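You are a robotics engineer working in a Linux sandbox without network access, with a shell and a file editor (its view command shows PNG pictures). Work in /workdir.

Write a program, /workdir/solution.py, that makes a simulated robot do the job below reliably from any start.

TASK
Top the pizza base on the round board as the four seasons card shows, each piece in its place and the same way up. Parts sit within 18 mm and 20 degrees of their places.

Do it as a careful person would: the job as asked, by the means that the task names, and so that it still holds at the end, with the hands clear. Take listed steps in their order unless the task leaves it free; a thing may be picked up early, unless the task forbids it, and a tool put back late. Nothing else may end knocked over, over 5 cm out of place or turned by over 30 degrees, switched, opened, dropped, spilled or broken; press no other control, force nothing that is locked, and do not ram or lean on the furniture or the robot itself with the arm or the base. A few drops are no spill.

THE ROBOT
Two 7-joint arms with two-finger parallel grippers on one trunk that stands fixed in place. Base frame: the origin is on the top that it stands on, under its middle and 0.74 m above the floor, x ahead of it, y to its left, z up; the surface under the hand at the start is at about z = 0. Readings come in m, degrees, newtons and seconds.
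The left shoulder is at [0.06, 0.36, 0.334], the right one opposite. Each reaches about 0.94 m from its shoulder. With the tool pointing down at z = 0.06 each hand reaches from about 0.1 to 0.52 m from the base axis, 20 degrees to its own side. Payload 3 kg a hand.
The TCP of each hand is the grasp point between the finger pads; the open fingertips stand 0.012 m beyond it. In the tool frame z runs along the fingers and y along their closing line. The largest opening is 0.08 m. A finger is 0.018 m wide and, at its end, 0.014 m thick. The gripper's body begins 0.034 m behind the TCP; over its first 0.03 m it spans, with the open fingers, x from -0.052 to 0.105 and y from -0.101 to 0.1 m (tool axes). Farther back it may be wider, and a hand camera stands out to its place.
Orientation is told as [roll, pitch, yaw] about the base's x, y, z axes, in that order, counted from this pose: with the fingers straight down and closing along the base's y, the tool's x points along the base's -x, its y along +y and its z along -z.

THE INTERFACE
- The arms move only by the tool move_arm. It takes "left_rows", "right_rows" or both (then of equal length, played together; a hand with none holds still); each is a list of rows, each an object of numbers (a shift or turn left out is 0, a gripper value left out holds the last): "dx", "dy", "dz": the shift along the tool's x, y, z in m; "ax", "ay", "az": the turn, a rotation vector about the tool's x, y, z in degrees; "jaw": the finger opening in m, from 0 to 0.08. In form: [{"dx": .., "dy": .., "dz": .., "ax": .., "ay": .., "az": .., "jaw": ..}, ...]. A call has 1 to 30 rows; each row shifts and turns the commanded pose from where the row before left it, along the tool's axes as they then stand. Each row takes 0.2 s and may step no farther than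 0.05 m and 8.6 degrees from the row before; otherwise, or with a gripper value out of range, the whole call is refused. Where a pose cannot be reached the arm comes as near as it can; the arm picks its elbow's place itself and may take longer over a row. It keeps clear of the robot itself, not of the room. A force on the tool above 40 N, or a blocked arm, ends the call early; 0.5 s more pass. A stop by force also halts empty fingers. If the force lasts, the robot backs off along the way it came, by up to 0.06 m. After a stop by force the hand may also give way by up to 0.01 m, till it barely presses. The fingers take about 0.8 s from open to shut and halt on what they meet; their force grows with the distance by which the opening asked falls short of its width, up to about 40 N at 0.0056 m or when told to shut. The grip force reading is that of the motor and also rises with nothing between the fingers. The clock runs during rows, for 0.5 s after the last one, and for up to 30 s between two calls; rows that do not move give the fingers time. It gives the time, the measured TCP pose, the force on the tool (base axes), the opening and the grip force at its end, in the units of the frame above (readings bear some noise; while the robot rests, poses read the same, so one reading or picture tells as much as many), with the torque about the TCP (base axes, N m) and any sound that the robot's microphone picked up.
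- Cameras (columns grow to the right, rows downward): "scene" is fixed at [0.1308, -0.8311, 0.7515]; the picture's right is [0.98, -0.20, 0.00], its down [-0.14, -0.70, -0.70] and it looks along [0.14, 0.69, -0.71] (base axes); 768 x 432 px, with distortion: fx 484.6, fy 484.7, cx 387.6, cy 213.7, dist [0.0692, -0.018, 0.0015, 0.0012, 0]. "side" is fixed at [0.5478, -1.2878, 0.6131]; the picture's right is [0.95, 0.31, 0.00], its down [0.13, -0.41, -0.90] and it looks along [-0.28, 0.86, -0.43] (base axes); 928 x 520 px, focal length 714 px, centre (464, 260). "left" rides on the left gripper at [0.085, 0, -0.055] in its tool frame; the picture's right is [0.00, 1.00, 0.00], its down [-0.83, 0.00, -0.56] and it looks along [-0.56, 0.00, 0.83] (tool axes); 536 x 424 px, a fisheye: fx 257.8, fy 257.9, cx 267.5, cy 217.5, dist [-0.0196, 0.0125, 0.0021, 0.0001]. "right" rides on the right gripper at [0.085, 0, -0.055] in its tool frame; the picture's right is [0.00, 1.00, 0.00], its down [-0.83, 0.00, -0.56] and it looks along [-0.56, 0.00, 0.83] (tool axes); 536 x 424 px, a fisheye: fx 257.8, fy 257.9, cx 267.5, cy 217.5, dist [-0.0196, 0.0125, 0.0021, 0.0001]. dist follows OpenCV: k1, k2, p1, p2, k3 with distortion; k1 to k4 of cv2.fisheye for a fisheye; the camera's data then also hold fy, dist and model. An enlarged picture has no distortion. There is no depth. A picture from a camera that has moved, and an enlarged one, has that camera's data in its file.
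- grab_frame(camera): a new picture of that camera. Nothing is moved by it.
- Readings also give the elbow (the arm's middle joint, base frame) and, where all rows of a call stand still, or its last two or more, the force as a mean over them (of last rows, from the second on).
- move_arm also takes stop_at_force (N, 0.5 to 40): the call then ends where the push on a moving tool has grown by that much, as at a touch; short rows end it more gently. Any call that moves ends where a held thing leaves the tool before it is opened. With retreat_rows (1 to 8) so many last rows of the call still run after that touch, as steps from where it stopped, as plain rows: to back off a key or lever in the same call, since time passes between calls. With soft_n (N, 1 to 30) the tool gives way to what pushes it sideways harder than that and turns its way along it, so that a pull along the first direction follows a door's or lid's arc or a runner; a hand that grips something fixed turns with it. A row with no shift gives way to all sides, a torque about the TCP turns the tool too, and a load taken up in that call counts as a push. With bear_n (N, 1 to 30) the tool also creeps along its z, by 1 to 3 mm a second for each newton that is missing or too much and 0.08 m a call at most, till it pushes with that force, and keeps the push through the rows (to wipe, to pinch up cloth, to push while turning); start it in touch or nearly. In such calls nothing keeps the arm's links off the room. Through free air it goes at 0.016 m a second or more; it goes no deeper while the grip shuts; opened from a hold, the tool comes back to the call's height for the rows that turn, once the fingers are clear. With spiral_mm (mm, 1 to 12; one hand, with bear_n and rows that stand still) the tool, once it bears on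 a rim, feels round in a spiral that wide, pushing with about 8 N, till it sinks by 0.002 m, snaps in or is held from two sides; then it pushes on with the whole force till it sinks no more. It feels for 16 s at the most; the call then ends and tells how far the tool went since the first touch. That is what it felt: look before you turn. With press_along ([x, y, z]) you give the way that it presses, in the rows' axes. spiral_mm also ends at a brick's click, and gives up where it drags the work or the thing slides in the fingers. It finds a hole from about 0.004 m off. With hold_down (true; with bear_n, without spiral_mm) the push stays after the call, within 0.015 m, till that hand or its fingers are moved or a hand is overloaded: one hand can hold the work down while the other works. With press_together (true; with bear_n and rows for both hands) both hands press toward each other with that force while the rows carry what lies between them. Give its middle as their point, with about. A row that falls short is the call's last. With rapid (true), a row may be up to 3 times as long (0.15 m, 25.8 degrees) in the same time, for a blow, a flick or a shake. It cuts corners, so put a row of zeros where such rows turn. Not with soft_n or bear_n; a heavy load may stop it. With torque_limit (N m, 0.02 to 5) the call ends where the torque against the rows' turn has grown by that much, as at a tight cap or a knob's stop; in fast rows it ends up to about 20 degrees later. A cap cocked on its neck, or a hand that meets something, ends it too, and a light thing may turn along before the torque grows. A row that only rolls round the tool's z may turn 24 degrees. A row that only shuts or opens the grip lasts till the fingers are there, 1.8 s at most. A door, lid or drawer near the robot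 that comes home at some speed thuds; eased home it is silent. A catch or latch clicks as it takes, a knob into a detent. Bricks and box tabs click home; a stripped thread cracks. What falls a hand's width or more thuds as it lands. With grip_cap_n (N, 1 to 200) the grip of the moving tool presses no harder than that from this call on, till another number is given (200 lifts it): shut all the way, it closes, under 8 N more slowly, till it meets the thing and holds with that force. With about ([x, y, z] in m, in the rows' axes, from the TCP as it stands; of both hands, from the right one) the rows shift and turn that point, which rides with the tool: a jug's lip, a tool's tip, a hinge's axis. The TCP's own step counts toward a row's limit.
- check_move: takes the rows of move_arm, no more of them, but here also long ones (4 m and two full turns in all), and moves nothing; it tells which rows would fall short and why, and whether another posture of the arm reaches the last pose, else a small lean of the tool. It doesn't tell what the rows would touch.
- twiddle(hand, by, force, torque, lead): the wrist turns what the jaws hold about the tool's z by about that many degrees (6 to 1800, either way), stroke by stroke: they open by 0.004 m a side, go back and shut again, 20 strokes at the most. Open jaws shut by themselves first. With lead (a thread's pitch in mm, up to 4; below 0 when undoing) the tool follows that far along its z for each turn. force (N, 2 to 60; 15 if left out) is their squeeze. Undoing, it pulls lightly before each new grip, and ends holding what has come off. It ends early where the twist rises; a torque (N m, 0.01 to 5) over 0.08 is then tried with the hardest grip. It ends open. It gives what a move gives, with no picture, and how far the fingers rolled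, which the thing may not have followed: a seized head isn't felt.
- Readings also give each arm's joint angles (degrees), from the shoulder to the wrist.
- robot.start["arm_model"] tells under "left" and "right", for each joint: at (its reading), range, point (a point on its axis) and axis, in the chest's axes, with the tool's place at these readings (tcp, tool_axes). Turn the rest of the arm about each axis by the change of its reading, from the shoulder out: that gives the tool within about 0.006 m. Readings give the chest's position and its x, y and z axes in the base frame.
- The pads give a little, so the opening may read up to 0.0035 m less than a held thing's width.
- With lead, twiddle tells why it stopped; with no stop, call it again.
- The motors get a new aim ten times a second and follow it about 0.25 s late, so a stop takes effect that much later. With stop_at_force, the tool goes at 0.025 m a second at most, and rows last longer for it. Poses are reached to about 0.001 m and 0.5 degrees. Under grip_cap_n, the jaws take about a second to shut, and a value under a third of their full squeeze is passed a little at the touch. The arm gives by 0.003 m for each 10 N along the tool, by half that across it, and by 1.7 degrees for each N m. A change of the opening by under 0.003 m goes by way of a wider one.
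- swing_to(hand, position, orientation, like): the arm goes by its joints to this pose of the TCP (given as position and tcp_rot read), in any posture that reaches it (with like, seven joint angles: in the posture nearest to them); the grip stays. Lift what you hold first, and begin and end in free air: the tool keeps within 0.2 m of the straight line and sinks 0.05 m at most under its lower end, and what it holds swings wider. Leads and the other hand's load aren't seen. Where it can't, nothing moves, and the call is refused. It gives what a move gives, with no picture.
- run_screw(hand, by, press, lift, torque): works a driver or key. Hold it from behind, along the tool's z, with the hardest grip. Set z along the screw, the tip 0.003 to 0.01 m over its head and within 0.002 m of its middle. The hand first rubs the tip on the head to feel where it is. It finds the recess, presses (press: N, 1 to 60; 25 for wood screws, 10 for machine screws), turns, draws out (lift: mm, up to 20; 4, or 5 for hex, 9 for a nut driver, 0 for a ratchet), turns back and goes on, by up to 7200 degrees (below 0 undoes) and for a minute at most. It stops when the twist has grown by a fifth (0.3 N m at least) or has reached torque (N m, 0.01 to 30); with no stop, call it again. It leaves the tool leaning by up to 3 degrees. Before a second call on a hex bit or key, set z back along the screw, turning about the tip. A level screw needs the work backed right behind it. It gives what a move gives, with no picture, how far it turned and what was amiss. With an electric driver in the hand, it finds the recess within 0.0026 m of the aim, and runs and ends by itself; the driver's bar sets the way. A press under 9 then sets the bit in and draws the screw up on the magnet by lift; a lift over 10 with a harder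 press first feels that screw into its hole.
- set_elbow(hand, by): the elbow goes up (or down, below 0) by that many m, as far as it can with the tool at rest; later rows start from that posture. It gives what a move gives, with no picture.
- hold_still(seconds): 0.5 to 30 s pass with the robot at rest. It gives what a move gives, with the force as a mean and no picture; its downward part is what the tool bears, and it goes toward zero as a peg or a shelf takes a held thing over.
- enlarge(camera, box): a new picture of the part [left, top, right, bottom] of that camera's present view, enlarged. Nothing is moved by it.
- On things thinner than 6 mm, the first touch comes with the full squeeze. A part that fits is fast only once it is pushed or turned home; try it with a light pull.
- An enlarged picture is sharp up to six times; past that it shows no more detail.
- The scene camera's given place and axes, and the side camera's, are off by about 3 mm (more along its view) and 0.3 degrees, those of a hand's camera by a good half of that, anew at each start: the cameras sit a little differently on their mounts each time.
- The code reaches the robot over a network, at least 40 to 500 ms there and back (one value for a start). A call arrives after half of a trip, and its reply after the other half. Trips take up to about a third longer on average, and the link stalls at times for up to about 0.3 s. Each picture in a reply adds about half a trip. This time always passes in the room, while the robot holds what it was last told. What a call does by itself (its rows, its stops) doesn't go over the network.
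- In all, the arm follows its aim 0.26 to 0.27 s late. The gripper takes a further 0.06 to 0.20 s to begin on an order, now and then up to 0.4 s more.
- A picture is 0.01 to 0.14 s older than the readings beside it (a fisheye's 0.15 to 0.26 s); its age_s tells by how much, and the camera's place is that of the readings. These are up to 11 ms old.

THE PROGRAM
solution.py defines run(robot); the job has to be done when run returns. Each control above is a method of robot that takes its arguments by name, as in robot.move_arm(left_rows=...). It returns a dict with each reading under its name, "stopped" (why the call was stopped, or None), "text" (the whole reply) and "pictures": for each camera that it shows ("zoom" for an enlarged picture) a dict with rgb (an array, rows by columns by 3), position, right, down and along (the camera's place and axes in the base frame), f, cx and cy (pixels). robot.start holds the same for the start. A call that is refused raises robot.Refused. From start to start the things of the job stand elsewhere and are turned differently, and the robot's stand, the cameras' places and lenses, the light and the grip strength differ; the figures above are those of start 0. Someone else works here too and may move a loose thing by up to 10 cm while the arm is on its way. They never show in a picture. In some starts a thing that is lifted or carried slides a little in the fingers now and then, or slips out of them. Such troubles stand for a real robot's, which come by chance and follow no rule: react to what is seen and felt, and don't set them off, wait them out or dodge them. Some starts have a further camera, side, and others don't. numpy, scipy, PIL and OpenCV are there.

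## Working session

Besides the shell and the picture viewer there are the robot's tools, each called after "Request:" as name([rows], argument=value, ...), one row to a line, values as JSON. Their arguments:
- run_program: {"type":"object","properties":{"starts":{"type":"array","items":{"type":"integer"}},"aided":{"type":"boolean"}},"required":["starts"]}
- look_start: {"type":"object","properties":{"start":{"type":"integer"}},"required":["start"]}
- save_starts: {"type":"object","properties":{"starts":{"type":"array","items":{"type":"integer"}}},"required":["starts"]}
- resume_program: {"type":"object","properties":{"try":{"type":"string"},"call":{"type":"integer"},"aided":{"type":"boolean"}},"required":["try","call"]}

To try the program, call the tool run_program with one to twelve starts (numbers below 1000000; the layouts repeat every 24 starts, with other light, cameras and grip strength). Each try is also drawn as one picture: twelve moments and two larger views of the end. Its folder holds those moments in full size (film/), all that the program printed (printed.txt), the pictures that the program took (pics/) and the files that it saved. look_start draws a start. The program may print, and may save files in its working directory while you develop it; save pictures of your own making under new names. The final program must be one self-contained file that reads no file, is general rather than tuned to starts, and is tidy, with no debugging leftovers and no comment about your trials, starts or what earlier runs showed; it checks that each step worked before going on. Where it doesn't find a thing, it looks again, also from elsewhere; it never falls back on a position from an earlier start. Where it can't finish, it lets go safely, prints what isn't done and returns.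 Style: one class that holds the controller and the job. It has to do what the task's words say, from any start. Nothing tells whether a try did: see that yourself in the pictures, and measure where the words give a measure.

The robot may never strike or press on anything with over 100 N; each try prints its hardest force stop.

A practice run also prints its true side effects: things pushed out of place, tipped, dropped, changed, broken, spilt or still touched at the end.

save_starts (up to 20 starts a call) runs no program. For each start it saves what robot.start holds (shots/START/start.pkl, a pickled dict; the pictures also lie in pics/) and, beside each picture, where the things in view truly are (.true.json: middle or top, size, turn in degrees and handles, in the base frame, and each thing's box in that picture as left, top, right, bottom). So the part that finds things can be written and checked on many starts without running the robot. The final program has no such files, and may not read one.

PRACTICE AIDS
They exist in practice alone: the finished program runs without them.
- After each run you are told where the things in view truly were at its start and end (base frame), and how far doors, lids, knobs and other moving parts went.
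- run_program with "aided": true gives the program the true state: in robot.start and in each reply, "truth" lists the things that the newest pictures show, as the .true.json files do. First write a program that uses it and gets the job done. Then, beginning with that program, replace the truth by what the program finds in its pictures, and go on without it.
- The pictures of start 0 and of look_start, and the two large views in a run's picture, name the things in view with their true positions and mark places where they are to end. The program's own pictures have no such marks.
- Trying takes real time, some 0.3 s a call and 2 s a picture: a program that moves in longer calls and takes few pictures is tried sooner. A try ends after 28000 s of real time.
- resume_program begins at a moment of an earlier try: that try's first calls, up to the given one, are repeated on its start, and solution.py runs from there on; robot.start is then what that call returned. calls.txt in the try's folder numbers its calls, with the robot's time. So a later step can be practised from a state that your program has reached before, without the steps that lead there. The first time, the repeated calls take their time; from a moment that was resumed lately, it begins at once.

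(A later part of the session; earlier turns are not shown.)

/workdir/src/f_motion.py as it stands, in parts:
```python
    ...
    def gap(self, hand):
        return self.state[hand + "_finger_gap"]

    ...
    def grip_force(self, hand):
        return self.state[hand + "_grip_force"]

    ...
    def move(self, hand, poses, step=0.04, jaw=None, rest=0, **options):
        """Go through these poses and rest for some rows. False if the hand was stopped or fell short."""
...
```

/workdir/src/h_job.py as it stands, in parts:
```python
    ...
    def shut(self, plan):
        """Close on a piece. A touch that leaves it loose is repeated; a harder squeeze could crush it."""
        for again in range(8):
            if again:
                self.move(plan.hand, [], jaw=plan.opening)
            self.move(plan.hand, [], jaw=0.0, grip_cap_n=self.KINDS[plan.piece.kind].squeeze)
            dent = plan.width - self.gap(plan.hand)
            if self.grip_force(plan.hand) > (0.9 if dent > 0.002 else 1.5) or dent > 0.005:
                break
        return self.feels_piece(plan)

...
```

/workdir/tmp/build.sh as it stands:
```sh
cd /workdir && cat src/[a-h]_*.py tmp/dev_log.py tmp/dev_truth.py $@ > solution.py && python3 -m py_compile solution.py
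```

```bash
cd /workdir; python3 - <<'E'
p='src/h_job.py'; s=open(p).read()
old='''        """Close on a piece. A touch that leaves it loose is repeated; a harder squeeze could crush it."""
        for again in range(8):
            if again:
                self.move(plan.hand, [], jaw=plan.opening)
            self.move(plan.hand, [], jaw=0.0, grip_cap_n=self.KINDS[plan.piece.kind].squeeze)
            if self.grip_force(plan.hand) > 1.5 or self.gap(plan.hand) < plan.width - 0.002:
                break
'''
new='''        """Close on a piece. A touch that leaves it loose is repeated; a harder squeeze could crush it."""
        for again in range(8):
            if again:
                self.move(plan.hand, [], jaw=plan.opening)
            self.move(plan.hand, [], jaw=0.0, grip_cap_n=self.KINDS[plan.piece.kind].squeeze)
            dent = plan.width - self.gap(plan.hand)
            if self.grip_force(plan.hand) > (0.9 if dent > 0.002 else 1.5) or dent > 0.005:
                break
'''
assert old in s
open(p,'w').write(s.replace(old,new))
E
sh tmp/build.sh; cat tmp/probe_scatter.py; for r in 019_start102 019_start107 019_start112 026_start123; do echo $r; tail -2 runs/$r/calls.txt; cat runs/$r/printed.txt | head -20; done
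```

```text
class Probe(Dev):
    USE_TRUTH = True
    def run(self):
        self.find_pizza(); self.read_card()
        for hand in self.SIDES: self.survey(hand)
        rng = np.random.default_rng(int(abs(self.robot.start['pictures']['scene']['position'][0]) * 1e6))
        def free_spot(hand):
            s = self.SIDES[hand]
            for _ in range(200):
                zone = rng.integers(4)
                if zone == 0: xy = self.pizza.xy + self.turn(rng.uniform(0, 360)) @ (rng.uniform(0.02, 0.105), 0)
                elif zone == 1: xy = self.pizza.xy + (rng.uniform(-0.08, 0.1), s * rng.uniform(0.16, 0.21))
                elif zone == 2: xy = self.pizza.xy + (rng.uniform(-0.07, 0.11), s * rng.uniform(0.2, 0.345))
                else: xy = self.pizza.xy + self.turn(rng.uniform(0, 360)) @ (rng.uniform(0.04, 0.095), 0)
                r = np.linalg.norm(xy - self.pizza.xy)
                if not 0.11 < r < 0.168 and min(np.linalg.norm(p.xy - xy) for p in self.pieces) > 0.042: return xy
        jobs = [('tomato', 1), ('mushroom', 1), ('tomato', 1), ('mushroom', 1), ('sausage', 0), ('sausage', 0), ('mozzarella', 0), ('mozzarella', 0), ('olive', 0), ('olive', 0), ('tomato', 0), ('mushroom', 0)]
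        for kind, flip in jobs:
            try:
                piece = max((p for p in self.pieces if p.kind == kind and not p.flipped and p.floor == self.TRAY_Z), key=lambda p: p.xy[0] + rng.uniform(0, 0.1))
                hand = 'left' if piece.xy[1] > self.pizza.xy[1] else 'right'
                last = self.OTHER[hand] if flip else hand
                goal = free_spot(last); angle = rng.uniform(-50, 50)
                self.work_with(hand)
                plan = self.plan_transfer(hand, piece, piece.xy if flip else goal, angle)
                taker = self.plan_transfer(last, Record(kind=kind, xy=goal, angle=0.0, floor=self.floor_under(goal)), goal, 0.0)
                if np.inf in (plan.cost, taker.cost): continue
                self.take(plan)
                if flip: self.turn_over(taker)
                plan = self.held
                self.lower(self.grip_pose(goal, plan.lay_z, plan.lay_yaw, plan.lean)); self.let_go()
                self.look(goal, self.CLOSE_LOOK_Z, plan.lay_yaw)
                self.travel(last, self.grip_pose(goal, self.floor_under(goal) + 0.035, plan.lay_yaw, plan.lean), jaw=plan.opening, rest=2); self.snap(last)
            except self.Setback as e:
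                print('Setback', e)
                with suppress(self.Setback): self.recover()
        for hand in self.SIDES:
            self.survey(hand)
            for aside in (0.04, 0.18, 0.32):
                for ahead in (-0.12, 0.0, 0.11):
                    try: self.look(self.pizza.xy + (ahead, aside * self.SIDES[hand]), 0.15, -20 * self.SIDES[hand])
                    except self.Setback as e: print('grid', hand, aside, ahead, e)
        self.park(self.hand)
        print('calls', self.robot.n)

def run(robot):
    Probe(Logged(robot)).run()
019_start102
260 489.9 s grab_frame
261 492.0 s move_arm
calls 261
019_start107
260 441.1 s grab_frame
261 442.9 s move_arm
calls 261
019_start112
257 469.2 s grab_frame
258 471.2 s move_arm
Setback the fingers did not close well on the mozzarella
calls 258
026_start123
262 465.9 s grab_frame
263 468.1 s move_arm
calls 263
```

Request:
resume_program(try="019_start102", call=261, aided=true)

```text
start 102: the program crashed; ended at 492 s after 1 calls; force stops 0; side effects: none; picture: runs/037_start102/film.png
truly, at the start (base frame, m): mozzarella slice middle [0.261, -0.46, 0.015], turned -94.0 degrees; sausage slice middle [0.327, -0.465, 0.014], turned -57.0 degrees; sausage slice middle [0.393, -0.47, 0.014], turned -20.0 degrees; sausage slice middle [0.459, -0.475, 0.014], turned 17.0 degrees; mozzarella slice middle [0.277, 0.107, 0.015], turned -31.0 degrees; black olive middle [0.343, 0.105, 0.017], turned 6.0 degrees; black olive middle [0.409, 0.104, 0.017], turned 43.0 degrees; black olive middle [0.475, 0.102, 0.017], turned 80.0 degrees; mozzarella slice middle [0.272, 0.043, 0.015], turned 29.0 degrees; mushroom cap middle [0.338, 0.042, 0.016], turned 66.0 degrees; mushroom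 cap middle [0.404, 0.04, 0.016], turned 103.0 degrees; mushroom cap middle [0.47, 0.038, 0.016], turned 140.0 degrees; mozzarella slice middle [0.269, -0.396, 0.015], turned 86.0 degrees; tomato half middle [0.335, -0.401, 0.016], turned 123.0 degrees; tomato half middle [0.401, -0.406, 0.016], turned 160.0 degrees; tomato half middle [0.466, -0.411, 0.016], turned -163.0 degrees
truly, at the end (base frame, m): mozzarella slice middle [0.261, -0.46, 0.015], turned -94.0 degrees; sausage slice middle [0.327, -0.465, 0.014], turned -57.0 degrees; sausage slice middle [0.351, -0.269, 0.031], turned 45.0 degrees; sausage slice middle [0.367, -0.096, 0.03], turned 77.0 degrees; mozzarella slice middle [0.327, -0.194, 0.03], turned -31.0 degrees; black olive middle [0.343, 0.105, 0.017], turned 6.0 degrees; black olive middle [0.296, -0.023, 0.009], turned 48.0 degrees; black olive middle [0.367, 0.009, 0.017], turned 12.0 degrees; mozzarella slice middle [0.272, 0.043, 0.015], turned 29.0 degrees; mushroom cap middle [0.273, -0.194, 0.031], turned 64.0 degrees; mushroom cap middle [0.301, -0.137, 0.028], turned -13.0 degrees; mushroom cap middle [0.445, -0.397, 0.016], turned -51.0 degrees; mozzarella slice middle [0.269, -0.396, 0.015], turned 86.0 degrees; tomato half middle [0.341, -0.136, 0.031], turned 121.0 degrees; tomato half middle [0.397, -0.147, 0.028], turned -72.0 degrees; tomato half middle [0.392, -0.223, 0.028], turned -155.0 degrees
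Traceback (most recent call last):
  File "solution.py", line 1157, in run
    Dev(Logged(robot)).run()
    ~~~~~~~~~~~~~~~~~~~~~~^^
  File "solution.py", line 1064, in run
    self.top_pizza()
    ~~~~~~~~~~~~~~^^
  File "solution.py", line 1042, in top_pizza
    self.find_pizza()
    ~~~~~~~~~~~~~~~^^
  File "solution.py", line 769, in find_pizza
    for spot in [self.pizza.xy] * bool(self.pizza) + spots:
                 ^^^^^^^^^^^^^
AttributeError: 'NoneType' object has no attribute 'xy'
```

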